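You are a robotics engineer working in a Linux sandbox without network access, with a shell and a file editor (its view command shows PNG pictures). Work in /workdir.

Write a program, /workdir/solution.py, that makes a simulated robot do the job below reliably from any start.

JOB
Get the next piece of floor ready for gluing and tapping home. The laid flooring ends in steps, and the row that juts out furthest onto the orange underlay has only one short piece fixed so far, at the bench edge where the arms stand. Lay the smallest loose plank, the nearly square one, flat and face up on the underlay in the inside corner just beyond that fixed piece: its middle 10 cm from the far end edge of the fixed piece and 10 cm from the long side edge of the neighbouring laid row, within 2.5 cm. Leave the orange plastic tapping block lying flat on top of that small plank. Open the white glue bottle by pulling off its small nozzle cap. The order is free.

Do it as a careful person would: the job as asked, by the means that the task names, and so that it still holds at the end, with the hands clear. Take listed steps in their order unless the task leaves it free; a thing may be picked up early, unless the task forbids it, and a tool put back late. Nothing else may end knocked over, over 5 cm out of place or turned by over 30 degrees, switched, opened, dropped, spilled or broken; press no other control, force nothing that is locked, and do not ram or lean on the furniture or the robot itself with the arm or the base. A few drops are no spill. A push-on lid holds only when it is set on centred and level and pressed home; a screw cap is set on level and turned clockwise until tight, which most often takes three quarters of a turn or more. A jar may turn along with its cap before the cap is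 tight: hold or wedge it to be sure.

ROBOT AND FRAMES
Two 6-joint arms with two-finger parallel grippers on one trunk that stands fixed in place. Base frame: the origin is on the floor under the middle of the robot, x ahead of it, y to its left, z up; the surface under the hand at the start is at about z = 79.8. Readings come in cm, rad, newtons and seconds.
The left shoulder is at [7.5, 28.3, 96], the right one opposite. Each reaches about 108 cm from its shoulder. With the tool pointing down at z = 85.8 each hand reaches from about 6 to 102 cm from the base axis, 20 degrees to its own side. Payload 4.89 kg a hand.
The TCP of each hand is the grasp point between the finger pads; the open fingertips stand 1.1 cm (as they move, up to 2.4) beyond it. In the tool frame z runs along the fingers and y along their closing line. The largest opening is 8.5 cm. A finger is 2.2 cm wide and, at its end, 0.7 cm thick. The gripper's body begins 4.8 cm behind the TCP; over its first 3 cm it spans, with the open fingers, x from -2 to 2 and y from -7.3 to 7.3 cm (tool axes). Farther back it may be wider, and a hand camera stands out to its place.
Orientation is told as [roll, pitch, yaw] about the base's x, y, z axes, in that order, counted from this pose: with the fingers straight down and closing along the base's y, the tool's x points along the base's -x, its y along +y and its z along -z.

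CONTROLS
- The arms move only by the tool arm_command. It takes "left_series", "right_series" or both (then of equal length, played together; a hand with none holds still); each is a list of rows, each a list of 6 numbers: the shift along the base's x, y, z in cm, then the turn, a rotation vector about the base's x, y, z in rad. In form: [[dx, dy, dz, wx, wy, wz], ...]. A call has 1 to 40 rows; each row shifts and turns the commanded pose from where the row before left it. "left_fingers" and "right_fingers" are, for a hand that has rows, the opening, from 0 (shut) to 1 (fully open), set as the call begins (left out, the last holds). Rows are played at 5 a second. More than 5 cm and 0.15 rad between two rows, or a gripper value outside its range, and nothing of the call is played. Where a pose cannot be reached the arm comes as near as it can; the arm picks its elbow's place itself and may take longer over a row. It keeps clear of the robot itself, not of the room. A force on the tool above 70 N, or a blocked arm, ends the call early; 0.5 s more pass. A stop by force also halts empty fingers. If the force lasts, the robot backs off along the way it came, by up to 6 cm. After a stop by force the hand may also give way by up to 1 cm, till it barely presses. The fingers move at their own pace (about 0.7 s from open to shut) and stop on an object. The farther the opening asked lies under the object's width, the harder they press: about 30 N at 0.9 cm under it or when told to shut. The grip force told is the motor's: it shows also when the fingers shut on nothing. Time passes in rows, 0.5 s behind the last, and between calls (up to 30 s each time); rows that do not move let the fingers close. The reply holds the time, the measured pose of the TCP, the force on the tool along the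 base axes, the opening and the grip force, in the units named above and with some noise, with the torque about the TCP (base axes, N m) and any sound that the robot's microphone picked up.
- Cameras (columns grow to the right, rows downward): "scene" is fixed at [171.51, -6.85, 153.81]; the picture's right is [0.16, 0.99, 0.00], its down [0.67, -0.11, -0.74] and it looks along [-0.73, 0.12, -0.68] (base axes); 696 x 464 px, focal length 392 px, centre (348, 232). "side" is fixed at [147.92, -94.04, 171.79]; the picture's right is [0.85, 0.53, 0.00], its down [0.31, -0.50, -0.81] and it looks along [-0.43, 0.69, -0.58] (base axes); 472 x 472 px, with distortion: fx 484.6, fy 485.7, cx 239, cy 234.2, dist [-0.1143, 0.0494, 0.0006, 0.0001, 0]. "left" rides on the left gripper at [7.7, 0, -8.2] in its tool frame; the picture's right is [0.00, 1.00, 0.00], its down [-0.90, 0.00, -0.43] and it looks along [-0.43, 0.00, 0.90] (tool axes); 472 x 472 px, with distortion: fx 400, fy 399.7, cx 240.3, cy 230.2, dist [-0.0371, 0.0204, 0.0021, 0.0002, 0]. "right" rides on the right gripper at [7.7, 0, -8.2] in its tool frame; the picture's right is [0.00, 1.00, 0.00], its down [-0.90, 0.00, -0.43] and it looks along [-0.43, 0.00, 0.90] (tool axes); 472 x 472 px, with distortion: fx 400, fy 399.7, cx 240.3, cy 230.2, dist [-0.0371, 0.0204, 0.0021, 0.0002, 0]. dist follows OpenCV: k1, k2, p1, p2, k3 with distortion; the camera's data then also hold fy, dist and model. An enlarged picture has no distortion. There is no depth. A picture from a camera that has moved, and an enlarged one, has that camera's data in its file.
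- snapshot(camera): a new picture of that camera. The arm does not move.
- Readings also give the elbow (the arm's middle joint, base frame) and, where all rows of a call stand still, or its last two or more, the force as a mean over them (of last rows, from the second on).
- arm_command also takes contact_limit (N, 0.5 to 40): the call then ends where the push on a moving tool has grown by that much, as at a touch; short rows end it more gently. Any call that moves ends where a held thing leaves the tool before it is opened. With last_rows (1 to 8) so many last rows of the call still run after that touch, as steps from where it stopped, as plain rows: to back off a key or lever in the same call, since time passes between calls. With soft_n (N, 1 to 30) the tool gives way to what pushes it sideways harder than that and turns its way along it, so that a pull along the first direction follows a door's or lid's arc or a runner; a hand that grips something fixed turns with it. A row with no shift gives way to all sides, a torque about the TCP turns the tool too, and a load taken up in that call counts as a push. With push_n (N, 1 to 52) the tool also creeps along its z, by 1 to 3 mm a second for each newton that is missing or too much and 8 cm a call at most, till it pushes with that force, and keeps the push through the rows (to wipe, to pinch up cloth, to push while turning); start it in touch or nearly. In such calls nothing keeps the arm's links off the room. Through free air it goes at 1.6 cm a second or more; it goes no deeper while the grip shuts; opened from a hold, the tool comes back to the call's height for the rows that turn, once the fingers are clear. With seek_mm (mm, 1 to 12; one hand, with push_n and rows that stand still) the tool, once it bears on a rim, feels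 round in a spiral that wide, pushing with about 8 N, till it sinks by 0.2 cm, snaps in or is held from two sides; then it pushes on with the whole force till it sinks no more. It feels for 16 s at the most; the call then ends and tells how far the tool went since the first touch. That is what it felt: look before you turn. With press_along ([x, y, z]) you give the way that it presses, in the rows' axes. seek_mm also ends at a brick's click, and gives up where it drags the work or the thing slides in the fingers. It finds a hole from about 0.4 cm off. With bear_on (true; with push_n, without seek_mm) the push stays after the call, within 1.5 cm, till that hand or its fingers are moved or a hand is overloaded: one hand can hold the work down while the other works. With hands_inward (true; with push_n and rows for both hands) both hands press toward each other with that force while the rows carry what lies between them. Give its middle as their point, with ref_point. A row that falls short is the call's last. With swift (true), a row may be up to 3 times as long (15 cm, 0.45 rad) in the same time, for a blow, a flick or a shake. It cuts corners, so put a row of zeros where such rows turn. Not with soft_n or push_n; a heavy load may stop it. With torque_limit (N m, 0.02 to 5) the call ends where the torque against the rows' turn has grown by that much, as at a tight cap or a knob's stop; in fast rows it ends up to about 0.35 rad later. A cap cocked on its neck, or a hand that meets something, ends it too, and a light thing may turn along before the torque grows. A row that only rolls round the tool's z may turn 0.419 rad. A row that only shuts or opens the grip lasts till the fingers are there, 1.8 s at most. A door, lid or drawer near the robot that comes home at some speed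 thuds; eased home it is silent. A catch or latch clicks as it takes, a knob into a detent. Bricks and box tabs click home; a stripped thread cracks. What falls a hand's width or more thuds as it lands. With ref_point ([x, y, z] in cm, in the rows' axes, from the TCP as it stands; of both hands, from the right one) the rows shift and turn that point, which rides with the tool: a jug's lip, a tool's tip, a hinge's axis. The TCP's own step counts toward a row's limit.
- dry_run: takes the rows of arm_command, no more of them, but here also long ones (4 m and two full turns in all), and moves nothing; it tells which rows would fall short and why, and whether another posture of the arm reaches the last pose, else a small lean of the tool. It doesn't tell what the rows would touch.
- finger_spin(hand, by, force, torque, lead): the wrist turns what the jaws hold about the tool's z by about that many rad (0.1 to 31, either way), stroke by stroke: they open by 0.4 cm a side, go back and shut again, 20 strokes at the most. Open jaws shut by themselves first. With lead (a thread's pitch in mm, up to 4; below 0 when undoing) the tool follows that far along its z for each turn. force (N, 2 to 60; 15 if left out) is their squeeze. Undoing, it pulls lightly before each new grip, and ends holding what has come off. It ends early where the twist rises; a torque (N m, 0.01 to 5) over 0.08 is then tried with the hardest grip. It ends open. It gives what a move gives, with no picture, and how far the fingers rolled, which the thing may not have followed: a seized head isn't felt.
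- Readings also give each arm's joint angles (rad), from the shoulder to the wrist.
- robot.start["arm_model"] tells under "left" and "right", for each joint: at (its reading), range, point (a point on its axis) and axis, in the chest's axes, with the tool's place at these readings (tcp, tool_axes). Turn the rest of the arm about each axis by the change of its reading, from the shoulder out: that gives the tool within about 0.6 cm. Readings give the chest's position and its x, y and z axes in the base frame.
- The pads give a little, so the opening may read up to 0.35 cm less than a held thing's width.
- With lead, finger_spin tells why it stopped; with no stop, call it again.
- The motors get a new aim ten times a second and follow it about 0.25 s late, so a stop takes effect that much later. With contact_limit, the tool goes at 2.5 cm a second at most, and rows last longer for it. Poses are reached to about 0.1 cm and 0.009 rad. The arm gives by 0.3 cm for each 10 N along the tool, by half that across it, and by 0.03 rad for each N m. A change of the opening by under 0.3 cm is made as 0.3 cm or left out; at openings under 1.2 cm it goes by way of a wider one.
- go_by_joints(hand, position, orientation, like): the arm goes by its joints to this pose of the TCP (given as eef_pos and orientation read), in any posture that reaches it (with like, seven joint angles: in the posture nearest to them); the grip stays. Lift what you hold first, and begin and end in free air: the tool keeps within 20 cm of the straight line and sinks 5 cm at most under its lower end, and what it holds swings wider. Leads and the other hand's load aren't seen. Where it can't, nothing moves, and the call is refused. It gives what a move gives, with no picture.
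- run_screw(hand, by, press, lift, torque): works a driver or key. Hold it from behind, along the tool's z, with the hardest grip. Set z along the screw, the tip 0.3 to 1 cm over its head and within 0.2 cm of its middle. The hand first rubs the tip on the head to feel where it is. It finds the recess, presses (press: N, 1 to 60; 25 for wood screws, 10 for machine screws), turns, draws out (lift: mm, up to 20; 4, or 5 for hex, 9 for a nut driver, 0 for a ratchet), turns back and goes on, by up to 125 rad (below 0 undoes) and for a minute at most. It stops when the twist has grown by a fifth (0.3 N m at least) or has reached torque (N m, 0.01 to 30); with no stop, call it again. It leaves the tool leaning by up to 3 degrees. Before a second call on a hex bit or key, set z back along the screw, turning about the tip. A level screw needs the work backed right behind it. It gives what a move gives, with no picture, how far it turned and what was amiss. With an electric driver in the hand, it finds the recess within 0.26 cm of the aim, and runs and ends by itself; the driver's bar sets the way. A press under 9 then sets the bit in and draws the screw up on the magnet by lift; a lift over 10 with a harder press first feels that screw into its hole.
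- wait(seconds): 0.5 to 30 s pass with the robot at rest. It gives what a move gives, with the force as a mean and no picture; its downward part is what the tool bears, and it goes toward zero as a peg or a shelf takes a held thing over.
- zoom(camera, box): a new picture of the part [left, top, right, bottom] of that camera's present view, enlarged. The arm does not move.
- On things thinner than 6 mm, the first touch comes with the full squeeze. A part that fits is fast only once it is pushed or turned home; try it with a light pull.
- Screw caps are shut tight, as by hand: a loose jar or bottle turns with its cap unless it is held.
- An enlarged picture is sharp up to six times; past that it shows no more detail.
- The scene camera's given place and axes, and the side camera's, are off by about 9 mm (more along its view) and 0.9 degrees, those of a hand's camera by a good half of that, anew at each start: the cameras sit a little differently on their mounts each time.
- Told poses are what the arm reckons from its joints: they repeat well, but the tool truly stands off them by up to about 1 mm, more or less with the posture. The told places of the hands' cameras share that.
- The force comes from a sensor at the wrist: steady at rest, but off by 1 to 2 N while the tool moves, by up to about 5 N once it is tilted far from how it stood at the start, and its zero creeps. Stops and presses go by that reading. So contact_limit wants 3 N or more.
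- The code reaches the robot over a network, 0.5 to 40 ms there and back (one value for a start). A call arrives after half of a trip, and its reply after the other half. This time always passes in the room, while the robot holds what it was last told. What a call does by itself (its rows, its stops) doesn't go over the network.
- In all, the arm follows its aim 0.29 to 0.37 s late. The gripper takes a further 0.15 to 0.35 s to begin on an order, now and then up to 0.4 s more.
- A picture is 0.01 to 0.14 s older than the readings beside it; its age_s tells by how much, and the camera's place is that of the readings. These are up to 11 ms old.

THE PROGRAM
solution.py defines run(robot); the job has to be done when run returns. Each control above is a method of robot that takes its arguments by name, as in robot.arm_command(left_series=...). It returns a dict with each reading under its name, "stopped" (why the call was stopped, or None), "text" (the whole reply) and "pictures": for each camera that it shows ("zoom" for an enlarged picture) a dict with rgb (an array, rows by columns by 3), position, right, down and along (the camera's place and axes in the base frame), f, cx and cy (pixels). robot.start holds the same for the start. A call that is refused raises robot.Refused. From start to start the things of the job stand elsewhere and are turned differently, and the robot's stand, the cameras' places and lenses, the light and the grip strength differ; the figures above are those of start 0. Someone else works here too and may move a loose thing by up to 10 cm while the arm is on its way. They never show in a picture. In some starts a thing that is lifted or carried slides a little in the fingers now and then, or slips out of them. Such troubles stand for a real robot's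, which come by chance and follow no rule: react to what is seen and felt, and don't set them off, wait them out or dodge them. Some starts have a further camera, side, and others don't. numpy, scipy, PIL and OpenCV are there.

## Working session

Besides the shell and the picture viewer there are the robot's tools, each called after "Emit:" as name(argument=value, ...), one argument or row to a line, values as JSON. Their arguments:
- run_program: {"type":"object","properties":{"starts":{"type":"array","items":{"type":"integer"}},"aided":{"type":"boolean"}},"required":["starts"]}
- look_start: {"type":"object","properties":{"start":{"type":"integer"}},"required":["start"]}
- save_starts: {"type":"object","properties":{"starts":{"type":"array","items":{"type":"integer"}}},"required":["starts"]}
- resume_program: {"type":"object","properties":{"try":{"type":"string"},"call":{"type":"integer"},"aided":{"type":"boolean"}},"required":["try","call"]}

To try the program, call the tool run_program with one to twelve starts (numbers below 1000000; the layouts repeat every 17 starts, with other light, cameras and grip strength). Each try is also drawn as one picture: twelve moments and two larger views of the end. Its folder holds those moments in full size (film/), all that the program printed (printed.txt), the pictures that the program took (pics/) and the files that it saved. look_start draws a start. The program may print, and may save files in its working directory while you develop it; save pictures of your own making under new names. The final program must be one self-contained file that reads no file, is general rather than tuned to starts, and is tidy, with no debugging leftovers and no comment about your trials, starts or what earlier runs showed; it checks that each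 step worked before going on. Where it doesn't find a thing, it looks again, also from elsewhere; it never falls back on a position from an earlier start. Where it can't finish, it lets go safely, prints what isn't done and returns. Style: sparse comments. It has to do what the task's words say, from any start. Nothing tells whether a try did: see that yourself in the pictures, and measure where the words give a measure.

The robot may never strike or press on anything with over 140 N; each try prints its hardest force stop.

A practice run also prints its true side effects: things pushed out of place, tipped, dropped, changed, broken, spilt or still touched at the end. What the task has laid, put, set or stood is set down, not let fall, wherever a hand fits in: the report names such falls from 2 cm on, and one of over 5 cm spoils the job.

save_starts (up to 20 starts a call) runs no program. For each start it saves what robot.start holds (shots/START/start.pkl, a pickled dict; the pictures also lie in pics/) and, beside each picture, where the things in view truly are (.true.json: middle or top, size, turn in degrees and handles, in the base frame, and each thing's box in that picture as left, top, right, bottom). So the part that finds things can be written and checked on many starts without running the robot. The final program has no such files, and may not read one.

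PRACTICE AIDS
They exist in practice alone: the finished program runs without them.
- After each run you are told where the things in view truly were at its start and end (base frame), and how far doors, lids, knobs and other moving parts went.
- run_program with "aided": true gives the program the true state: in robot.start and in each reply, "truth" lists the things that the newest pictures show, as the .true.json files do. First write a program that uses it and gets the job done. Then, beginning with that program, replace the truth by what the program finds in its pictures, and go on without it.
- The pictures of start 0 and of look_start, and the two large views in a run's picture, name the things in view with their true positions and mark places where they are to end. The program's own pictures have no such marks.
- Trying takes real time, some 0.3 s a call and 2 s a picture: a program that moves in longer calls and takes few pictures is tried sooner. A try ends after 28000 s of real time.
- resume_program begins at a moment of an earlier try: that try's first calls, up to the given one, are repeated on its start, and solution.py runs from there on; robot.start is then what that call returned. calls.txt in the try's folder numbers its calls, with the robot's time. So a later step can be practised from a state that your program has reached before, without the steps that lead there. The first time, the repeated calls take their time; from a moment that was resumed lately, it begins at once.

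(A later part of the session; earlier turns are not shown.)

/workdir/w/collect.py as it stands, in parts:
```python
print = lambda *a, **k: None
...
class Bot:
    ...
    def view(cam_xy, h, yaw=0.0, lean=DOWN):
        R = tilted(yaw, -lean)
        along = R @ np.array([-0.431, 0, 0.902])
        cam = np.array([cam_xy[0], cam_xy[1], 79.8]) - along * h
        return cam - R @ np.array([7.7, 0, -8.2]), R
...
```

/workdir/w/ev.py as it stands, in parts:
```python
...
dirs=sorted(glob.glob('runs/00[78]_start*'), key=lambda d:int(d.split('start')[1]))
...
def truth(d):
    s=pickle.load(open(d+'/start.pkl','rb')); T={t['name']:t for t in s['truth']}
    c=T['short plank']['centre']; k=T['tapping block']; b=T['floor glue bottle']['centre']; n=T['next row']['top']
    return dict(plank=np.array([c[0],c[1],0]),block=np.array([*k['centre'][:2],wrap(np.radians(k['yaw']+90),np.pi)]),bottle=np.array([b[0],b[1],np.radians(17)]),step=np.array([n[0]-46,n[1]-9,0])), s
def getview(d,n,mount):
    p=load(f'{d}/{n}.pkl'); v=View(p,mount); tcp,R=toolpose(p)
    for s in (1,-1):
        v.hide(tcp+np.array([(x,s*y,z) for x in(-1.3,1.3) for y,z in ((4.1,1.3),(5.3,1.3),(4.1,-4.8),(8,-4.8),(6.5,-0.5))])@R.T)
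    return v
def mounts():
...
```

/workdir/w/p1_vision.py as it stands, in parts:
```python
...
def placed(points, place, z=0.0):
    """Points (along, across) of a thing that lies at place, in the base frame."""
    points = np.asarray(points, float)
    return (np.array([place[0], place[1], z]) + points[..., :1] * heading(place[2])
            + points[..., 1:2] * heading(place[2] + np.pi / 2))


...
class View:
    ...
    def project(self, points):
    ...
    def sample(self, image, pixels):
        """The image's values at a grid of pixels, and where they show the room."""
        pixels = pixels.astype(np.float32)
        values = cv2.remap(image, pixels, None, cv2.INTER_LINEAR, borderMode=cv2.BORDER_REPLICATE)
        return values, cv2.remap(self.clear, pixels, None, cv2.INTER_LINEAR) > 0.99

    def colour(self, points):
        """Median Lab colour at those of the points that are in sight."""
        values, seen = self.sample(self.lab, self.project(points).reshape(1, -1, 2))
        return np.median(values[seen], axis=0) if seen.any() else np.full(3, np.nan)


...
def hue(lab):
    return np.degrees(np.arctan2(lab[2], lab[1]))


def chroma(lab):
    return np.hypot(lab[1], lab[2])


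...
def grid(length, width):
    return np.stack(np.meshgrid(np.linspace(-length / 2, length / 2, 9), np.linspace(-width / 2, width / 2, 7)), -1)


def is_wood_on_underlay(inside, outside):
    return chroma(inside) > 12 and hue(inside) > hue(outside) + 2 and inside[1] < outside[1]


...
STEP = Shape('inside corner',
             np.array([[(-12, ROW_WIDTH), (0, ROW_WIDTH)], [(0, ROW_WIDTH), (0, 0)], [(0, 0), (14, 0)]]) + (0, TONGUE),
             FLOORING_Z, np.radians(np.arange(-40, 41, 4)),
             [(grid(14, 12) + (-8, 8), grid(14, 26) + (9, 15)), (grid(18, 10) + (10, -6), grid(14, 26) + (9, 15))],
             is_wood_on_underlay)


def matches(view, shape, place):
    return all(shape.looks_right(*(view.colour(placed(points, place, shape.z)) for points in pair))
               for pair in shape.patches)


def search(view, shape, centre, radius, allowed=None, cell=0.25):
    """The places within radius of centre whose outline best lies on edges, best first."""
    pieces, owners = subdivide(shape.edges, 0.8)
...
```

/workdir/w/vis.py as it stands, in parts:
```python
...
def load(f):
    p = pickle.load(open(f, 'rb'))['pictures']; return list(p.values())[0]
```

```bash
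cd /workdir; cat > w/lay.py <<'EOF'
from ev import *
for d in dirs[:17]:
    T,s=truth(d); print(d.split('start')[1], T['plank'][:2],T['step'][:2],T['block'][:2],round(np.degrees(T['block'][2])),T['bottle'][:2],s['left_eef_pos'],s['right_eef_pos'],s['left_orientation'],s['right_orientation'])
T,s=truth(dirs[0])
for t in s['truth']: print({k:v for k,v in t.items() if k!='box'})
EOF
python3 w/lay.py; ls runs; cut -c1-260 runs/005_start2/calls.txt | head -40
```

```text
0 [35.3 21.3] [48.8 -5. ] [42.6 -5.3] -47 [75.  22.8] [51.38, 33.61, 105.96] [55.18, -10.0, 113.06] [0.0, 0.0, 0.0] [0.0, -0.002, 0.0]
1 [35.3 16.3] [ 48.8 -10. ] [ 45.6 -15.6] -29 [75.  17.8] [59.42, 31.95, 112.24] [55.29, -9.29, 112.19] [0.0, 0.001, 0.002] [0.0, 0.0, 0.0]
2 [30.3 21.2] [43.8 -5. ] [35.1 -0.1] -88 [70.  22.8] [52.32, 45.52, 104.6] [55.07, -10.1, 108.71] [0.0, 0.0, 0.0] [0.002, 0.0, 0.0]
3 [30.3 21.2] [43.8 -5. ] [33.3  3.1] 82 [70.  22.8] [50.63, 40.15, 107.03] [55.92, -4.04, 105.46] [0.0, 0.0, 0.0] [0.002, 0.0, -0.002]
4 [30.3 16.3] [ 43.8 -10. ] [ 31.  -14.3] -45 [70.  17.8] [56.34, 37.83, 103.45] [55.01, -10.98, 111.2] [0.0, 0.0, 0.002] [0.0, 0.0, -0.002]
5 [30.3 16.2] [ 43.8 -10. ] [ 44.3 -40.9] -87 [70.  17.8] [62.25, 41.83, 104.59] [54.42, -13.47, 108.75] [-0.001, 0.0, 0.002] [0.0, -0.002, -0.002]
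6 [30.3 21.3] [43.8 -5. ] [ 35.9 -27.3] 52 [70.  22.8] [63.03, 42.21, 105.04] [55.04, -10.56, 110.7] [0.0, 0.0, 0.0] [0.0, -0.002, -0.002]
7 [30.3 21.2] [43.8 -5. ] [ 27.6 -16.8] -58 [70.  22.8] [55.3, 42.06, 102.45] [55.99, -2.39, 104.54] [0.002, 0.0, 0.0] [0.0, 0.0, -0.002]
8 [30.3 11.2] [ 43.8 -15. ] [ 46.1 -50.3] 67 [70.  12.8] [64.71, 33.66, 108.28] [51.08, -23.07, 106.81] [-0.002, 0.0, -0.002] [0.0, 0.0, 0.0]
9 [35.3 21.2] [48.8 -5. ] [ 34.5 -38.3] 76 [75.  22.8] [57.99, 46.53, 108.45] [55.68, -6.38, 107.51] [0.0, 0.0, 0.0] [0.002, 0.0, 0.0]
10 [35.3 16.2] [ 48.8 -10. ] [ 49.6 -21.5] 21 [75.  17.8] [56.95, 33.79, 106.95] [53.89, -15.33, 109.49] [0.0, 0.0, 0.0] [0.002, -0.001, 0.0]
11 [30.3 21.2] [43.8 -5. ] [33.6 -6.5] 60 [70.  22.8] [45.63, 44.78, 109.65] [55.55, -7.2, 104.45] [-0.003, 0.0, -0.002] [0.0, 0.0, 0.0]
12 [30.3 11.2] [ 43.8 -15. ] [ 52.7 -45.7] -61 [70.  12.8] [53.02, 18.27, 104.0] [53.18, -17.67, 110.7] [0.0, 0.0, 0.0] [0.002, -0.002, 0.0]
13 [30.3 16.2] [ 43.8 -10. ] [ 31.2 -15.3] -55 [70.  17.8] [50.08, 34.16, 106.41] [55.57, -7.08, 110.22] [0.0, 0.0, 0.0] [0.002, 0.0, -0.001]
14 [30.3 11.2] [ 43.8 -15. ] [ 27.5 -21. ] 44 [70.  12.8] [64.48, 42.24, 108.71] [52.83, -18.72, 102.53] [0.0, 0.0, 0.0] [0.0, 0.0, -0.002]
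15 [30.3 11.2] [ 43.8 -15. ] [ 28.3 -10.7] 35 [70.  12.8] [57.99, 33.49, 103.29] [54.3, -13.73, 110.82] [0.002, 0.0, 0.0] [0.002, -0.002, 0.0]
16 [35.3 11.2] [ 48.8 -15. ] [ 46.5 -41.3] 82 [75.  12.8] [52.44, 19.94, 107.41] [56.99, -21.69, 111.41] [0.0, 0.0, -0.001] [0.0, -0.002, -0.002]
{'name': 'short plank', 'centre': [35.3, 21.3, 79.0], 'size': [15.5, 11.7, 1.5], 'yaw': 180.0, 'tilt': 0, 'foot_top_z': [78.3, 79.8]}
{'name': 'next row', 'top': [94.8, 4.0, 78.3], 'size': [18.0, 92.0], 'yaw': -90.0}
{'name': 'tapping block', 'centre': [42.6, -5.3, 81.3], 'size': [6.0, 12.0, 3.0], 'yaw': -137.0, 'tilt': 0, 'foot_top_z': [79.8, 82.8]}
{'name': 'floor glue bottle', 'centre': [75.0, 22.8, 81.3], 'size': [6.1, 6.1, 23.8], 'yaw': -73.0, 'tilt': 90, 'foot_top_z': [77.8, 84.8]}
{'name': 'full plank', 'centre': [70.5, 44.2, 82.0], 'size': [15.5, 92.0, 1.5], 'yaw': -82.0, 'tilt': 0, 'foot_top_z': [81.3, 82.8]}
{'name': 'full plank', 'centre': [70.1, 43.3, 80.5], 'size': [15.5, 92.0, 1.5], 'yaw': -83.0, 'tilt': 0, 'foot_top_z': [79.8, 81.3]}
{'name': 'full plank', 'centre': [69.7, 42.4, 79.0], 'size': [15.5, 92.0, 1.5], 'yaw': -83.0, 'tilt': 0, 'foot_top_z': [78.3, 79.8]}
{'name': 'nozzle cap', 'centre': [85.7, 26.1, 81.3], 'size': [1.7, 1.7, 2.7], 'yaw': -73.0, 'tilt': 90, 'foot_top_z': [80.3, 82.3]}
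002_start0
003_start0
004_start2
005_start2
006_start2
007_start0
007_start1
007_start10
007_start11
007_start2
007_start3
007_start4
007_start5
007_start6
007_start7
007_start8
007_start9
008_start12
008_start13
008_start14
008_start15
008_start16
008_start17
008_start19
008_start20
008_start28
008_start32
1 2.0 s arm_command
2 4.6 s arm_command
3 6.7 s arm_command
4 8.1 s arm_command
5 10.5 s arm_command
6 11.3 s arm_command
7 13.8 s arm_command
8 14.6 s arm_command
9 14.6 s zoom
10 15.5 s arm_command
11 17.7 s arm_command
12 17.7 s snapshot
13 17.7 s zoom
14 19.3 s arm_command
15 19.4 s snapshot
16 21.9 s wait
17 21.9 s zoom
18 21.9 s snapshot
19 22.0 s snapshot
20 26.6 s arm_command
21 26.6 s snapshot
22 26.6 s zoom
23 28.3 s arm_command
24 28.3 s snapshot
25 28.3 s zoom
26 29.1 s arm_command
27 31.1 s arm_command
28 31.1 s snapshot
29 33.4 s arm_command
30 35.3 s arm_command
31 37.5 s arm_command
32 38.7 s arm_command
33 39.9 s arm_command
34 42.1 s arm_command
35 42.1 s snapshot
36 43.5 s arm_command
37 44.8 s arm_command
38 44.8 s snapshot
39 44.8 s zoom
40 45.6 s arm_command
```

```bash
cd /workdir; ls runs/005_start2 runs/006_start2; cut -c1-220 runs/005_start2/printed.txt | head -70; python3 - <<'EOF'
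import json,glob
for f in glob.glob('shots/0/pics/*scene.true.json')+glob.glob('shots/0/*.json'):
    print(f); 
    for t in json.load(open(f)) if isinstance(json.load(open(f)),list) else json.load(open(f)).values(): print(str(t)[:300])
EOF
```

```text
runs/005_start2:
b0.pkl
b0.png
b1.pkl
b1.png
b2.pkl
b2.png
b2l.pkl
b2l.png
b2r.pkl
b2r.png
b3.pkl
b3.png
b4.pkl
b4.png
c0l.pkl
c0l.png
c1.pkl
c1.png
c1l.pkl
c1l.png
c2.pkl
c2.png
c2l.pkl
c2l.png
c3.pkl
c3.png
c3l.pkl
c3l.png
calls.txt
film
film.png
pics
printed.txt
solution.py

runs/006_start2:
calls.txt
film
film.png
pics
printed.txt
solution.py
left want [43.65 21.2  95.  ] got [43.5  21.22 94.99] [0.009, 0.245, 0.002] F [ 0.8  1.4 -0.4] open 5.91 0.0 t 2.0
right want [ 20.35  -5.   100.  ] got [20.36 -5.02 99.98] [-0.003, -0.033, -0.003] F [-0.2  0.   0. ] open 5.91 0.0 t 4.6
right want [20.35 21.2  95.  ] got [20.34 21.21 95.02] [-0.004, -0.038, 0.005] F [-0.6 -0.2  0. ] open 5.91 0.1 t 6.7
   left [40.64 21.24 82.53] [0.0, 0.246, 0.0] F [0.7 0.9 0. ] T [-0.14, 0.08, 0.01] open 5.91 0.0 t 8.1
   right [20.36 21.27 82.51] [0.005, -0.036, 0.004] F [0.  0.1 0.6] T [-0.02, 0.01, 0.0] open 5.91 0.1 t 8.1
STOP stopped in row 9 (left hand): the force on the tool changed by as much as was asked; the commanded pose now lies on the row's line, as far along as the tool got
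left want [40.64 21.24 78.53] got [40.68 21.24 80.42] [0.0, 0.244, 0.0] F [0.4 0.6 0.2] open 5.91 0.0 t 10.5
left want [40.68 21.24 80.77] got [40.65 21.26 80.74] [0.0, 0.244, 0.0] F [-0.2  0.6 -1.1] open 5.91 0.0 t 11.3
STOP stopped in row 10 (right hand): the force on the tool changed by as much as was asked; the commanded pose now lies on the row's line, as far along as the tool got
right want [20.37 21.25 78.52] got [20.38 21.32 80.22] [0.005, -0.036, 0.004] F [-0.5  0.5  0.3] open 5.91 0.5 t 13.8
right want [20.38 21.32 80.57] got [20.37 21.31 80.52] [0.005, -0.036, 0.004] F [-0.7  0.4 -0.1] open 5.91 0.0 t 14.6
   left [39.88 21.2  80.76] [0.0, 0.243, -0.002] F [ 0.8  0.9 -0.3] T [-0.12, 0.12, 0.01] open 5.91 0.2 t 15.5
   right [21.13 21.25 80.55] [0.007, -0.035, 0.003] F [-0.8 -0.1  0.1] T [0.01, -0.11, 0.01] open 5.91 0.1 t 15.5
   left [39.34 21.27 80.91] [0.0, 0.234, 0.002] F [11.8  1.5  2.4] T [-0.1, -0.01, 0.1] open 5.97 0.8 t 17.7
   right [21.63 21.25 80.53] [0.005, -0.026, 0.003] F [-12.    0.3  -0.4] T [-0.08, 0.04, -0.08] open 5.91 0.3 t 17.7
TRUTH {'name': 'short plank', 'centre': [30.6, 21.3, 79.0], 'size': [15.5, 11.7, 1.5], 'yaw': -180.0, 'tilt': 0, 'foot_top_z': [78.3, 79.8]}
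   left [39.4  21.25 83.32] [-0.002, 0.232, 0.003] F [11.5  0.9 -1. ] T [-0.18, -0.19, 0.11] open 5.97 0.9 t 19.3
   right [21.69 21.23 82.96] [0.005, -0.025, 0.005] F [-11.9   0.   -1.7] T [0.04, 0.17, -0.08] open 5.91 0.6 t 19.3
TRUTH {'name': 'short plank', 'centre': [30.6, 21.2, 81.5], 'size': [15.5, 11.7, 1.5], 'yaw': -180.0, 'tilt': 0, 'foot_top_z': [80.7, 82.2]}
   left [39.39 21.24 83.32] [-0.002, 0.232, 0.003] F [11.7  1.2 -1.3] T [-0.2, -0.19, 0.13] open 5.97 0.8 t 21.9
   right [21.68 21.24 82.97] [0.005, -0.025, 0.004] F [-11.8  -0.3  -1.5] T [0.06, 0.22, -0.07] open 5.91 0.2 t 21.9
   left [60.71  4.87 83.18] [0.0, 0.246, 0.0] F [ 0.3  0.9 -0.2] T [-0.12, 0.03, 0.0] open 5.91 0.1 t 26.6
   right [49.02  4.82 83.1 ] [0.007, -0.035, 0.003] F [-0.9  0.6  0. ] T [-0.08, -0.11, 0.0] open 5.91 0.0 t 26.6
TRUTH {'name': 'short plank', 'centre': [34.8, 18.4, 79.0], 'size': [15.5, 11.7, 1.5], 'yaw': -179.0, 'tilt': 0, 'foot_top_z': [78.3, 79.8]}
   left [60.4   4.91 80.79] [-0.002, 0.271, 0.002] F [ 9.8  0.7 -1. ] T [-0.1, 1.13, 0.05] open 5.91 0.0 t 28.3
   right [49.42  4.9  80.71] [0.007, -0.066, 0.003] F [-9.3  0.4  1.2] T [-0.06, -1.2, 0.0] open 5.91 0.0 t 28.3
TRUTH {'name': 'short plank', 'centre': [34.8, 18.4, 79.0], 'size': [15.5, 11.7, 1.5], 'yaw': -179.0, 'tilt': 0, 'foot_top_z': [78.3, 79.8]}
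   left [61.14  4.85 80.73] [0.0, 0.246, 0.0] F [ 0.2  1.1 -0.4] T [-0.18, 0.02, 0.0] open 5.91 0.1 t 29.1
   right [49.2   4.89 80.62] [0.007, -0.038, 0.003] F [-0.2 -0.2 -0.2] T [0.04, -0.03, 0.01] open 5.91 0.1 t 29.1
   left [61.11  4.86 94.7 ] [0.0, 0.243, 0.0] F [ 0.9  0.8 -0.9] T [-0.11, 0.14, 0.0] open 5.91 0.0 t 31.1
   right [49.17  4.79 94.61] [0.007, -0.037, 0.004] F [-0.5  0.4 -0.4] T [-0.05, -0.07, -0.02] open 5.91 0.0 t 31.1
TRUTH {'name': 'short plank', 'centre': [34.8, 18.4, 79.0], 'size': [15.5, 11.7, 1.5], 'yaw': -179.0, 'tilt': 0, 'foot_top_z': [78.3, 79.8]}
left want [80.7 26.1 93.3] got [80.74 26.12 93.31] [-0.002, 0.209, 0.297] F [ 0.6  0.9 -0.4] open 4.24 0.1 t 33.4
right want [65.22 21.33 93.3 ] got [65.22 21.33 93.26] [-0.005, -0.171, 0.302] F [-0.9  0.2 -0.5] open 8.53 0.1 t 35.3
right want [65.22 21.33 81.6 ] got [65.24 21.35 81.58] [0.004, -0.175, 0.3] F [-0.6  0.3 -0.5] open 8.53 0.0 t 37.5
right grip 0.68 5.99 17.8 [-1.5 -0.2  1. ]
right grip 0.68 5.99 17.6 [-0.3  0.   0.5]
left want [80.99 26.19 82.3 ] got [80.95 26.21 82.27] [0.0, 0.211, 0.304] F [0.  0.4 0.1] open 4.24 0.0 t 42.1
left grip 0.0 1.59 30.1 [0.5 1.2 0.8]
left grip 0.0 1.59 30.2 [0.3 0.9 0.8]
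   left [81.11 26.23 82.25] [0.0, 0.215, 0.304] F [-5.  -1.1  1.7] T [-0.2, 0.06, 0.01] open 1.59 29.8 t 45.6
   right [65.41 21.39 81.59] [0.003, -0.176, 0.302] F [ 3.2  1.9 -0.5] T [-0.07, -0.12, 0.04] open 5.99 16.6 t 45.6
   left [81.5  26.35 82.26] [0.0, 0.211, 0.306] F [0.2 0.9 0.4] T [-0.13, -0.01, 0.01] open 1.59 29.8 t 46.4
   right [65.24 21.33 81.61] [0.002, -0.174, 0.3] F [-1.6 -1.4  1.1] T [-0.04, 0.07, 0.09] open 5.99 17.4 t 46.4
   ['heard: pop']
   left [81.7  26.47 82.3 ] [0.0, 0.211, 0.304] F [0.2 0.2 0.2] T [-0.02, 0.0, -0.02] open 1.59 29.0 t 47.2
   right [65.23 21.34 81.61] [0.003, -0.176, 0.3] F [-1.6 -1.  -1. ] T [0.08, -0.32, -0.03] open 5.99 17.7 t 47.2
   left [81.91 26.45 82.29] [0.0, 0.211, 0.305] F [0.  0.9 0.8] T [-0.13, -0.03, 0.01] open 1.59 29.3 t 48.0
   right [65.23 21.35 81.61] [0.003, -0.174, 0.3] F [-0.9 -0.2 -0.8] T [0.1, -0.35, 0.02] open 5.99 17.6 t 48.0
   left [82.2  26.56 82.28] [0.0, 0.213, 0.305] F [ 0.1  0.1 -0.1] T [-0.03, -0.01, -0.02] open 1.59 29.6 t 48.9
   right [65.23 21.35 81.6 ] [0.003, -0.174, 0.3] F [-1.2 -0.1 -0.4] T [-0.04, -0.11, -0.05] open 5.99 18.1 t 48.9
   left [82.4  26.67 82.28] [0.0, 0.211, 0.305] F [-0.2  0.8 -0.1] T [-0.12, -0.05, 0.01] open 1.59 29.5 t 49.7
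   right [65.24 21.34 81.6 ] [0.003, -0.176, 0.3] F [ 0.6  1.1 -0.4] T [0.02, -0.3, 0.03] open 5.99 17.8 t 49.7
   left [82.64 26.7  82.29] [0.0, 0.211, 0.305] F [ 0.1  0.4 -0.8] T [-0.09, 0.01, -0.02] open 1.59 28.9 t 50.5
   right [65.23 21.34 81.61] [0.003, -0.176, 0.3] F [-1.2 -0.1 -0.2] T [0.02, -0.33, -0.03] open 5.99 17.7 t 50.5
   left [82.85 26.82 82.3 ] [0.0, 0.211, 0.305] F [ 0.   0.3 -0.3] T [-0.05, -0.01, -0.02] open 1.59 29.4 t 51.3
   right [65.24 21.35 81.6 ] [0.003, -0.176, 0.3] F [-0.9 -0.3  0.8] T [-0.15, 0.2, 0.02] open 5.99 17.8 t 51.3
   left [83.19 26.8  82.3 ] [0.0, 0.211, 0.305] F [0.3 0.5 0.4] T [-0.09, 0.01, 0.0] open 1.59 30.1 t 52.1
   right [65.24 21.35 81.6 ] [0.003, -0.174, 0.3] F [-0.2 -0.1  0.3] T [-0.07, 0.19, 0.02] open 5.99 17.9 t 52.1
   left [83.36 26.94 82.31] [0.0, 0.213, 0.305] F [0.3 0.8 0.3] T [-0.12, 0.01, 0.0] open 1.59 29.9 t 52.9
   right [65.24 21.35 81.6 ] [0.003, -0.176, 0.3] F [ 0.   0.2 -0.9] T [-0.12, 0.19, 0.05] open 5.99 17.5 t 52.9
left want [85.27 27.53 82.31] got [85.26 27.48 82.29] [0.0, 0.211, 0.305] F [0.1 0.7 0.1] open 1.59 30.0 t 53.7
TRUTH {'name': 'nozzle cap', 'centre': [85.0, 27.4, 81.3], 'size': [1.7, 1.7, 2.7], 'yaw': -73.0, 'tilt': 90, 'foot_top_z': [80.3, 82.3]}
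TRUTH {'name': 'floor glue bottle', 'centre': [70.1, 22.8, 81.3], 'size': [6.1, 6.1, 23.8], 'yaw': -73.0, 'tilt': 90, 'foot_top_z': [77.8, 84.8]}
right grip 1 8.53 0.1 [-0.2  0.3 -0.8]
right want [65.22 21.33 93.3 ] got [65.22 21.32 93.23] [0.003, -0.176, 0.3] F [-0.2  0.2 -1.3] open 8.53 0.0 t 56.4
STOP stopped in row 7 (left hand): the force on the tool changed by as much as was asked; the commanded pose now lies on the row's line, as far along as the tool got
left want [85.27 27.52 78.28] got [85.26 27.54 80.9 ] [0.0, 0.211, 0.305] F [-0.4  0.9  1.3] open 1.59 30.1 t 58.5
left grip 0.5 4.29 0.0 [-0.6  1.2  0.4]
left want [85.26 27.54 90.89] got [85.26 27.51 90.81] [0.0, 0.211, 0.305] F [ 0.3  0.8 -0.4] open 4.29 0.3 t 60.9
shots/0/pics/000_scene.true.json
0.0
[{'name': 'short plank', 'centre': [35.3, 21.3, 79.0], 'size': [15.5, 11.7, 1.5], 'yaw': 180.0, 'tilt': 0, 'foot_top_z': [78.3, 79.8], 'box': [343, 125, 380, 150]}, {'name': 'next row', 'top': [94.8, 4.0, 78.3], 'size': [18.0, 92.0], 'yaw': -90.0}, {'name': 'tapping block', 'centre': [42.6, -5.3, 81
```

View /workdir/runs/005_start2/film.png

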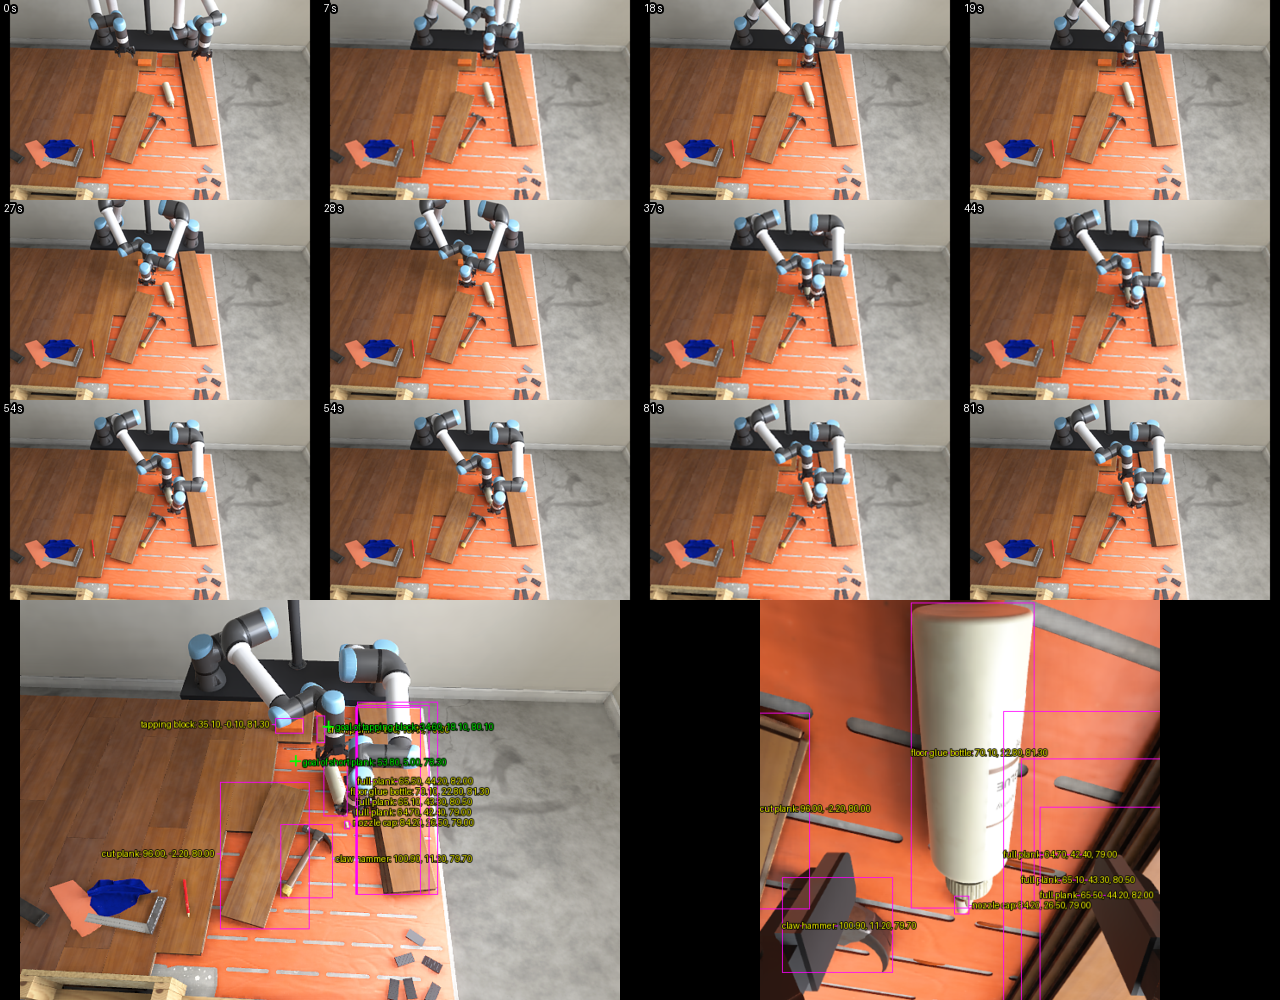

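```bash
cd /workdir; python3 - <<'EOF'
s=open('w/p1_vision.py').read()
s=s.replace('''    def colour(self, points):
        """Median Lab colour at those of the points that are in sight."""
        values, seen = self.sample(self.lab, self.project(points).reshape(1, -1, 2))
        return np.median(values[seen], axis=0) if seen.any() else np.full(3, np.nan)
''','''    def colour(self, points, share=1.0):
        """Median Lab colour of the reddest share of the points in sight; None if none is."""
        values, seen = self.sample(self.lab, self.project(points).reshape(1, -1, 2))
        values = values[seen]
        if not len(values):
            return None
        return np.median(values[values[:, 1] >= np.quantile(values[:, 1], 1 - share)], axis=0)
''')
s=s.replace('''    return chroma(inside) > 12 and hue(inside) > hue(outside) + 2 and inside[1] < outside[1]''','''    return chroma(inside) > 12 and hue(inside) > hue(outside) + 2.5 and inside[1] < outside[1] - 3''')
s=s.replace('''def matches(view, shape, place):
    return all(shape.looks_right(*(view.colour(placed(points, place, shape.z)) for points in pair))
               for pair in shape.patches)
''','''def matches(view, shape, place):
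    """Checks the colours; glare pales the underlay, so only the reddest part of the surroundings counts."""
    pairs = [(view.colour(placed(inside, place, shape.z)), view.colour(placed(outside, place, shape.z), 0.3))
             for inside, outside in shape.patches]
    verdicts = [shape.looks_right(*pair) for pair in pairs if pair[0] is not None and pair[1] is not None]
    return bool(verdicts) and all(verdicts)
''')
open('w/p1_vision.py','w').write(s)
EOF
python3 w/ref.py
```

```text
('L0', 'plank') 22 mean [-0.1   0.01  0.04] std [0.19 0.21 0.22] score min [0.91 0.9 ] rival max 0.69 t 0.16
     bad []
('L0', 'step') 17 mean [-0.33  0.35  0.22] std [0.24 0.33 1.19] score min [0.79 0.7 ] rival max 0.86 t 0.12
     bad [('8', [-5.67, 20.49, 0.51, 0.58]), ('12', [31.17, 14.74, 0.5, 0.64]), ('14', [32.4, 14.76, 0.49, 0.71]), ('15', [14.42, 23.42, 0.88, 0.88]), ('32', [-6.0, 15.78, 0.75, 0.57])]
('L2', 'plank') 22 mean [-0.09 -0.01 -0.37] std [0.16 0.18 0.83] score min [0.9  0.64] rival max 0.53 t 0.05
     bad []
('L3', 'step') 22 mean [-0.26 -0.04 -0.15] std [0.16 0.2  1.18] score min [0.86 0.88] rival max 0.42 t 0.04
     bad []
('L4', 'bottle') 22 mean [0.   0.06 0.07] std [0.1  0.11 0.13] score min [0.98 1.  ] rival max 0.7 t 0.08
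     bad []
('L5', 'bottle') 22 mean [ 0.03  0.04 -0.04] std [0.09 0.1  0.19] score min [1.   0.99] rival max 0.0 t 0.07
     bad []
('L1', 'bottle') 22 mean [0.01 0.07 0.1 ] std [0.16 0.18 0.17] score min [0.96 1.  ] rival max 0.7 t 0.23
     bad []
('R1', 'block') 22 mean [-0.06  0.04 -0.02] std [0.07 0.09 0.38] score min [0.97 1.  ] rival max 0.65 t 0.04
     bad []
('R2', 'step') 22 mean [-0.31 -0.03 -0.24] std [0.17 0.24 1.21] score min [0.87 0.93] rival max 0.59 t 0.04
     bad []
('R0', 'block') 17 mean [-0.05 -0.    0.7 ] std [0.21 0.45 2.06] score min [0.41 0.63] rival max 0.5 t 0.13
     bad [('2', [4.66, -26.02, 0.35, 0.5]), ('3', [6.25, -29.86, 0.31, 0.5]), ('17', [1.99, -21.26, 0.35, 0.5]), ('19', [-1.26, -11.63, 0.41, 0.31]), ('20', [-8.05, -55.55, 0.36, 0.6])]
```

```bash
cd /workdir; cat > w/riv.py <<'EOF'
from ev import *
M=pickle.load(open('w/mounts.pkl','rb'))
ims=[]
for d in dirs:
    T,s=truth(d)
    for h,n,c in (('left','L0',(50,15)),('left','L1',(74,15)),('right','R0',(42,-32)),('left','L4',T['bottle'][:2]),('left','L2',T['plank'][:2])):
        v=getview(d,n,M[d,h])
        for g in search(v,STEP,c,34):
            if g.score>0.65 and np.linalg.norm(g.place[:2]-T['step'][:2])>3:
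                cols=[(v.colour(placed(a,g.place,STEP.z)),v.colour(placed(b,g.place,STEP.z),0.3)) for a,b in STEP.patches]
                print(d[-7:],n,(g.place-T['step']),round(g.score,2),cols)
                im=v.picture['rgb'][:,:,::-1].copy()
                for a,b in v.project(placed(STEP.edges,g.place,STEP.z)).astype(int): cv2.line(im,tuple(a),tuple(b),(255,0,0),1)
                ims.append(im)
ims=ims[:6]
while len(ims)%3: ims.append(ims[0]*0)
cv2.imwrite('w/t.png',np.vstack([np.hstack(ims[i:i+3]) for i in range(0,len(ims),3)]))
EOF
python3 w/riv.py 2>&1 | sed 's/dtype=float32//g; s/array//g' | cut -c1-220
```

```text
_start0 L4 [26.45 27.8   0.21] 0.71 [(([74.32, 26.25, 35.07], ), ([68.67, 33.18, 30.16], )), (([74.2 , 25.31, 35.5 ], ), ([68.67, 33.18, 30.16], ))]
_start2 L0 [-5.55 -0.5   0.  ] 0.82 [(([46.51, 14.74, 30.19], ), ([62.  , 40.75, 45.53], )), (([45.09, 17.42, 31.4 ], ), ([62.  , 40.75, 45.53], ))]
_start3 L0 [-7.3  -0.25  0.  ] 0.75 [(([55.74, 19.05, 37.67], ), ([66.18, 40.13, 44.46], )), (([56.41, 22.98, 40.09], ), ([66.18, 40.13, 44.46], ))]
_start3 L0 [-6.55 16.   -0.07] 0.73 [(([54.64, 20.17, 37.07], ), ([72.72, 33.65, 39.49], )), (([72.27, 29.03, 39.15], ), ([72.72, 33.65, 39.49], ))]
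_start3 L0 [-13.55  -0.25   0.  ] 0.68 [(([54.26, 18.52, 36.36], ), ([68.48, 39.25, 49.68], )), (([54.1 , 22.26, 37.94], ), ([68.48, 39.25, 49.68], ))]
_start3 L2 [-6.25 16.2   0.  ] 0.74 [(([57.3 , 20.7 , 37.51], ), ([66.84, 37.13, 41.6 ], )), (([77.44, 24.22, 37.12], ), ([66.84, 37.13, 41.6 ], ))]
_start4 L1 [43.7  25.5   0.07] 0.75 [(([72.85, 31.67, 37.18], ), ([66.77, 41.92, 43.89], )), (([64.16, 27.63, 36.33], ), ([66.77, 41.92, 43.89], ))]
_start5 L0 [-6.55 16.25 -0.07] 0.74 [(([50.75, 17.51, 33.26], ), ([69.73, 39.23, 45.41], )), (([69.05, 35.63, 45.59], ), ([69.73, 39.23, 45.41], ))]
_start5 L1 [43.45 25.25  0.07] 0.75 [(([75.81, 22.79, 27.75], ), ([68.74, 39.17, 40.06], )), (([78.15, 16.85, 24.3 ], ), ([68.74, 39.17, 40.06], ))]
_start6 L0 [24.95 26.25  0.21] 0.71 [(([70.74, 33.13, 41.14], ), ([66.31, 44.9 , 47.33], )), (([67.54, 36.53, 47.09], ), ([66.31, 44.9 , 47.33], ))]
_start6 L1 [43.2  16.5  -0.07] 0.72 [(([72.66, 28.4 , 38.99], ), ([70.37, 37.93, 45.57], )), (([62.31, 20.6 , 39.7 ], ), ([70.37, 37.93, 45.57], ))]
_start8 L4 [26.2  27.8   0.21] 0.74 [(([71.05, 31.84, 40.65], ), ([71.24, 35.36, 33.52], )), (([71.2 , 31.44, 38.73], ), ([71.24, 35.36, 33.52], ))]
_start9 L0 [-6.55 16.   -0.07] 0.73 [(([44.87, 18.35, 33.45], ), ([63.31, 36.32, 41.23], )), (([62.83, 31.41, 40.32], ), ([63.31, 36.32, 41.23], ))]
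_start9 L1 [42.7  17.   -0.07] 0.66 [(([65.5 , 29.05, 36.72], ), ([54.34, 39.17, 42.7 ], )), (([53.83, 17.57, 35.82], ), ([54.34, 39.17, 42.7 ], ))]
start10 L0 [14.45 22.5   0.14] 0.86 [(([77.1 , 25.65, 32.59], ), ([59.56, 35.65, 33.78], )), (([72.22, 31.34, 40.95], ), ([59.56, 35.65, 33.78], ))]
start15 L0 [14.95 23.5   0.07] 0.88 [(([76.37, 25.2 , 41.38], ), ([70.54, 37.91, 44.03], )), (([70.76, 31.75, 44.35], ), ([70.54, 37.91, 44.03], ))]
start15 L0 [-5.8  16.25  0.  ] 0.75 [(([59.25, 20.32, 39.43], ), ([74.56, 28.95, 44.43], )), (([70.51, 23.88, 43.04], ), ([74.56, 28.95, 44.43], ))]
start15 L0 [15.2  27.25  0.28] 0.73 [(([75.74, 25.62, 40.85], ), ([70.65, 35.72, 44.07], )), (([76.96, 24.46, 39.16], ), ([70.65, 35.72, 44.07], ))]
start15 L1 [43.7  26.    0.07] 0.74 [(([75.62, 26.84, 34.1 ], ), ([69.2 , 35.08, 40.  ], )), (([66.51, 22.95, 31.1 ], ), ([69.2 , 35.08, 40.  ], ))]
start16 L0 [-5.55 16.    0.  ] 0.76 [(([47.55, 18.02, 35.22], ), ([63.09, 38.93, 44.7 ], )), (([56.05, 33.83, 42.92], ), ([63.09, 38.93, 44.7 ], ))]
start16 L0 [3.7  1.5  0.07] 0.73 [(([53.28, 17.04, 37.48], ), ([62.02, 40.75, 46.6 ], )), (([61.75, 12.46, 26.22], ), ([62.02, 40.75, 46.6 ], ))]
start17 L0 [15.45 23.    0.07] 0.82 [(([81.88, 16.86, 30.28], ), ([72.4 , 32.8 , 40.38], )), (([75.65, 25.86, 40.11], ), ([72.4 , 32.8 , 40.38], ))]
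start17 L0 [15.2  27.    0.28] 0.72 [(([82.06, 15.28, 28.52], ), ([75.1 , 28.41, 38.41], )), (([77.31, 23.54, 35.76], ), ([75.1 , 28.41, 38.41], ))]
start17 L1 [43.45 16.75 -0.07] 0.67 [(([78.82, 20.67, 31.43], ), ([73.12, 27.1 , 36.58], )), (([66.15, 17.73, 36.94], ), ([73.12, 27.1 , 36.58], ))]
start19 L0 [-5.05 -0.5   0.  ] 0.81 [(([40.42, 17.68, 30.21], ), ([57.52, 43.61, 46.46], )), (([37.96, 19.32, 30.21], ), ([57.52, 43.61, 46.46], ))]
start20 L0 [-8.05 -0.25 -0.07] 0.76 [(([51.91, 19.92, 36.85], ), ([67.16, 37.52, 43.82], )), (([48.78, 21.67, 36.58], ), ([67.16, 37.52, 43.82], ))]
start20 L0 [-14.3    0.    -0.07] 0.67 [(([49.77, 18.83, 34.88], ), ([64.76, 41.01, 45.86], )), (([47.84, 21.31, 35.76], ), ([64.76, 41.01, 45.86], ))]
start20 L0 [-8.3   3.   -0.21] 0.66 [(([56.02, 29.77, 40.06], ), ([66.13, 39.89, 44.58], )), (([49.42, 21.4 , 36.53], ), ([66.13, 39.89, 44.58], ))]
start28 L0 [-5.55 16.    0.  ] 0.74 [(([50.89, 22.19, 36.93], ), ([68.03, 42.22, 47.32], )), (([66.95, 34.52, 45.6 ], ), ([68.03, 42.22, 47.32], ))]
start28 L1 [16.95 23.25  0.21] 0.82 [(([70.12, 37.54, 45.37], ), ([63.76, 41.22, 41.63], )), (([59.44, 35.09, 44.27], ), ([63.76, 41.22, 41.63], ))]
start28 L1 [43.2  16.75 -0.07] 0.68 [(([73.76, 27.32, 39.77], ), ([69.35, 39.43, 46.32], )), (([67.34, 24.33, 43.23], ), ([69.35, 39.43, 46.32], ))]
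start28 L4 [16.45 23.55  0.14] 0.85 [(([62.17, 41.46, 44.62], ), ([61.83, 45.17, 44.28], )), (([54.68, 38.97, 41.97], ), ([61.83, 45.17, 44.28], ))]
start28 L2 [-6.25 16.2   0.  ] 0.67 [(([54.23, 23.3 , 38.92], ), ([58.67, 45.85, 46.05], )), (([75.02, 27.97, 43.54], ), ([58.67, 45.85, 46.05], ))]
start32 L0 [-6.3 15.5  0. ] 0.75 [(([54.02, 20.76, 38.35], ), ([68.05, 41.67, 48.73], )), (([68.6 , 36.84, 47.84], ), ([68.05, 41.67, 48.73], ))]
```

View /workdir/w/t.png

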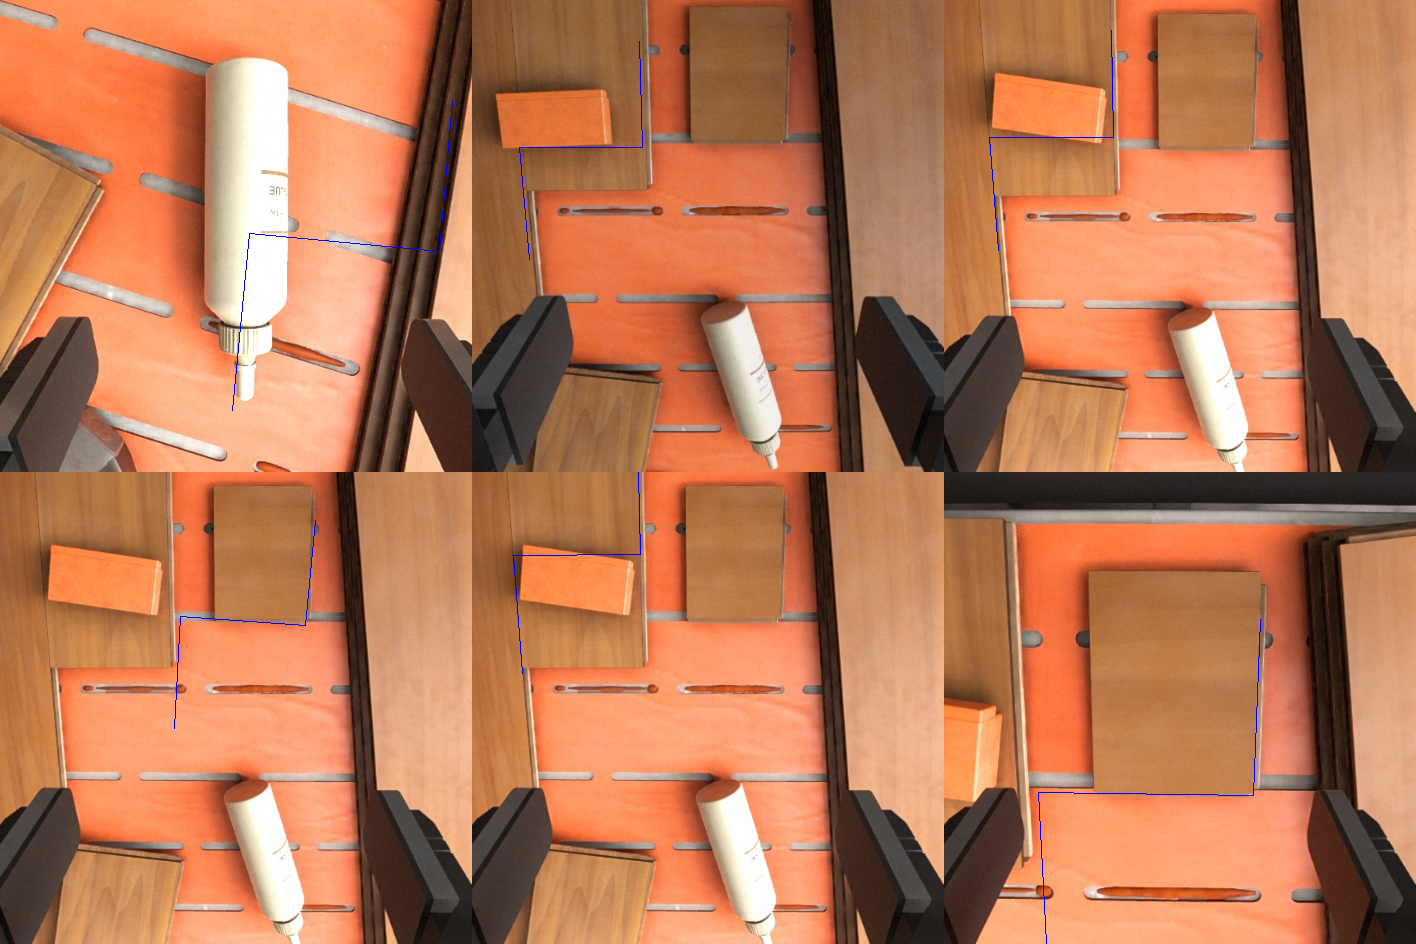

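```bash
cd /workdir; python3 - <<'EOF'
s=open('w/p1_vision.py').read()
s=s.replace('''             [(grid(14, 12) + (-8, 8), grid(14, 26) + (9, 15)), (grid(18, 10) + (10, -6), grid(14, 26) + (9, 15))],
''','''             [(grid(14, 12) + (-8, 8), grid(10, 2) + (-6, 17.5)), (grid(14, 12) + (-8, 8), grid(3, 12) + (2.5, 8)),
              (grid(14, 6) + (8, -4), grid(12, 2) + (8, 2.5))],
''')
open('w/p1_vision.py','w').write(s)
EOF
cat > w/riv.py <<'EOF'
from ev import *
M=pickle.load(open('w/mounts.pkl','rb'))
def margins(v,place,sh=STEP):
    out=[]
    for a,b in sh.patches:
        i,o=v.colour(placed(a,place,sh.z)),v.colour(placed(b,place,sh.z),0.3)
        out.append((np.nan,np.nan) if i is None or o is None else (hue(i)-hue(o),o[1]-i[1]))
    return np.array(out)
tr=[]
for d in dirs:
    T,s=truth(d)
    for h,n in (('left','L0'),('left','L3'),('right','R2')):
        tr.append(margins(getview(d,n,M[d,h]),T['step']))
    for h,n,c in (('left','L0',(50,15)),('left','L1',(74,15)),('right','R0',(42,-32)),('left','L4',T['bottle'][:2]),('left','L2',T['plank'][:2])):
        v=getview(d,n,M[d,h])
        for g in search(v,STEP,c,34):
            if g.score>0.6 and np.linalg.norm(g.place[:2]-T['step'][:2])>3:
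                print(d[-7:],n,(g.place-T['step']),round(g.score,2),np.nanmin(margins(v,g.place),0))
tr=np.array(tr); print(np.nanmin(tr,0)); print(np.sort(np.nanmin(tr,1),0)[:6])
EOF
python3 w/riv.py 2>&1 | cut -c1-220
```

```text
_start0 L0 [-6.55 15.75 -0.07] 0.74 [7.05 7.1 ]
_start3 L0 [-6.55 16.   -0.07] 0.73 [5.92 9.03]
_start3 L0 [-13.55  -0.25   0.  ] 0.68 [ 7.5  19.48]
_start3 L4 [16.7  27.55  0.28] 0.76 [3.48 3.4 ]
_start3 L2 [-6.25 16.2   0.  ] 0.74 [6.34 9.69]
_start5 L0 [-6.55 16.25 -0.07] 0.74 [2.68 7.34]
_start6 L0 [-6.8  16.   -0.07] 0.72 [3.7  8.71]
_start6 L1 [43.2  16.5  -0.07] 0.72 [3.15 6.25]
_start8 L0 [-6.8  16.   -0.07] 0.76 [12.55 21.38]
_start9 L0 [-6.55 16.   -0.07] 0.73 [3.69 6.86]
start14 L0 [-6.3  16.25 -0.07] 0.72 [ 3.66 11.67]
start15 L0 [-5.8  16.25  0.  ] 0.75 [4.82 6.87]
start16 L0 [3.7  1.5  0.07] 0.73 [13.89 22.01]
start20 L0 [-6.55 15.5  -0.07] 0.71 [3.58 7.08]
start20 L0 [-14.3    0.    -0.07] 0.67 [ 7.01 20.33]
start28 L0 [-5.55 16.    0.  ] 0.74 [3.47 7.63]
start28 L2 [-6.25 16.2   0.  ] 0.67 [4.83 6.1 ]
start32 L0 [-6.3 15.5  0. ] 0.75 [3.47 6.8 ]
[[ 5.46  5.9 ]
 [ 7.79 11.97]
 [ 6.14 10.88]]
[[ 5.46  5.9 ]
 [ 6.14 10.88]
 [ 7.79 12.92]
 [ 8.2  12.98]
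 [ 8.56 14.06]
 [ 9.51 15.08]]
```

```bash
cd /workdir; for q in 0.6 1.0; do echo q $q; sed "s/place, shape.z), 0.3))/place, shape.z), $q))/" w/p1_vision.py > /tmp/p1_vision.py; sed "s/sh.z),0.3)/sh.z),$q)/; s/from ev import \*/from ev import *\nexec(open('\/tmp\/p1_vision.py').read())/; s/round(g.score,2),/round(g.score,2),round(refine(v,STEP,g.place).score,2),/" w/riv.py > w/riv2.py; python3 w/riv2.py | cut -c1-200; done
```

```text
q 0.6
_start0 L0 [-6.55 15.75 -0.07] 0.74 0.59 [6.9  6.15]
_start3 L0 [-6.55 16.   -0.07] 0.73 0.71 [5.1  7.36]
_start3 L0 [-13.55  -0.25   0.  ] 0.68 0.72 [ 5.75 16.61]
_start3 L2 [-6.25 16.2   0.  ] 0.74 0.74 [5.29 7.58]
_start6 L0 [-6.8  16.   -0.07] 0.72 0.54 [2.76 7.19]
_start8 L0 [-6.8  16.   -0.07] 0.76 0.57 [12.45 18.33]
start14 L0 [-6.3  16.25 -0.07] 0.72 0.66 [ 3.25 11.29]
start15 L0 [-5.8  16.25  0.  ] 0.75 0.57 [2.93 4.57]
start16 L0 [3.7  1.5  0.07] 0.73 0.86 [13.98 20.29]
start20 L0 [-14.3    0.    -0.07] 0.67 0.65 [ 6.89 19.66]
start28 L0 [-5.55 16.    0.  ] 0.74 0.71 [2.9  6.67]
start28 L2 [-6.25 16.2   0.  ] 0.67 0.63 [3.89 4.3 ]
[[4.73 4.32]
 [7.1  6.12]
 [4.92 7.53]]
[[ 4.73  4.32]
 [ 4.92  5.58]
 [ 6.27  9.98]
 [ 7.1  10.22]
 [ 7.97 10.31]
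 [ 8.3  11.15]]
q 1.0
_start0 L0 [-6.55 15.75 -0.07] 0.74 0.59 [6.58 4.95]
_start3 L0 [-6.55 16.   -0.07] 0.73 0.71 [4.33 5.67]
_start3 L2 [-6.25 16.2   0.  ] 0.74 0.74 [4.65 6.44]
_start8 L0 [-6.8  16.   -0.07] 0.76 0.57 [10.95 16.93]
start14 L0 [-6.3  16.25 -0.07] 0.72 0.66 [ 3.11 10.9 ]
start16 L0 [3.7  1.5  0.07] 0.73 0.86 [13.74 19.58]
start28 L0 [-5.55 16.    0.  ] 0.74 0.71 [3.16 5.89]
[[ 2.83 -3.97]
 [ 4.56  0.1 ]
 [ 3.65  4.64]]
[[ 2.83 -3.97]
 [ 3.11 -0.46]
 [ 3.65  3.63]
 [ 4.6   4.89]
 [ 6.99  5.41]
 [ 7.05  6.05]]
```

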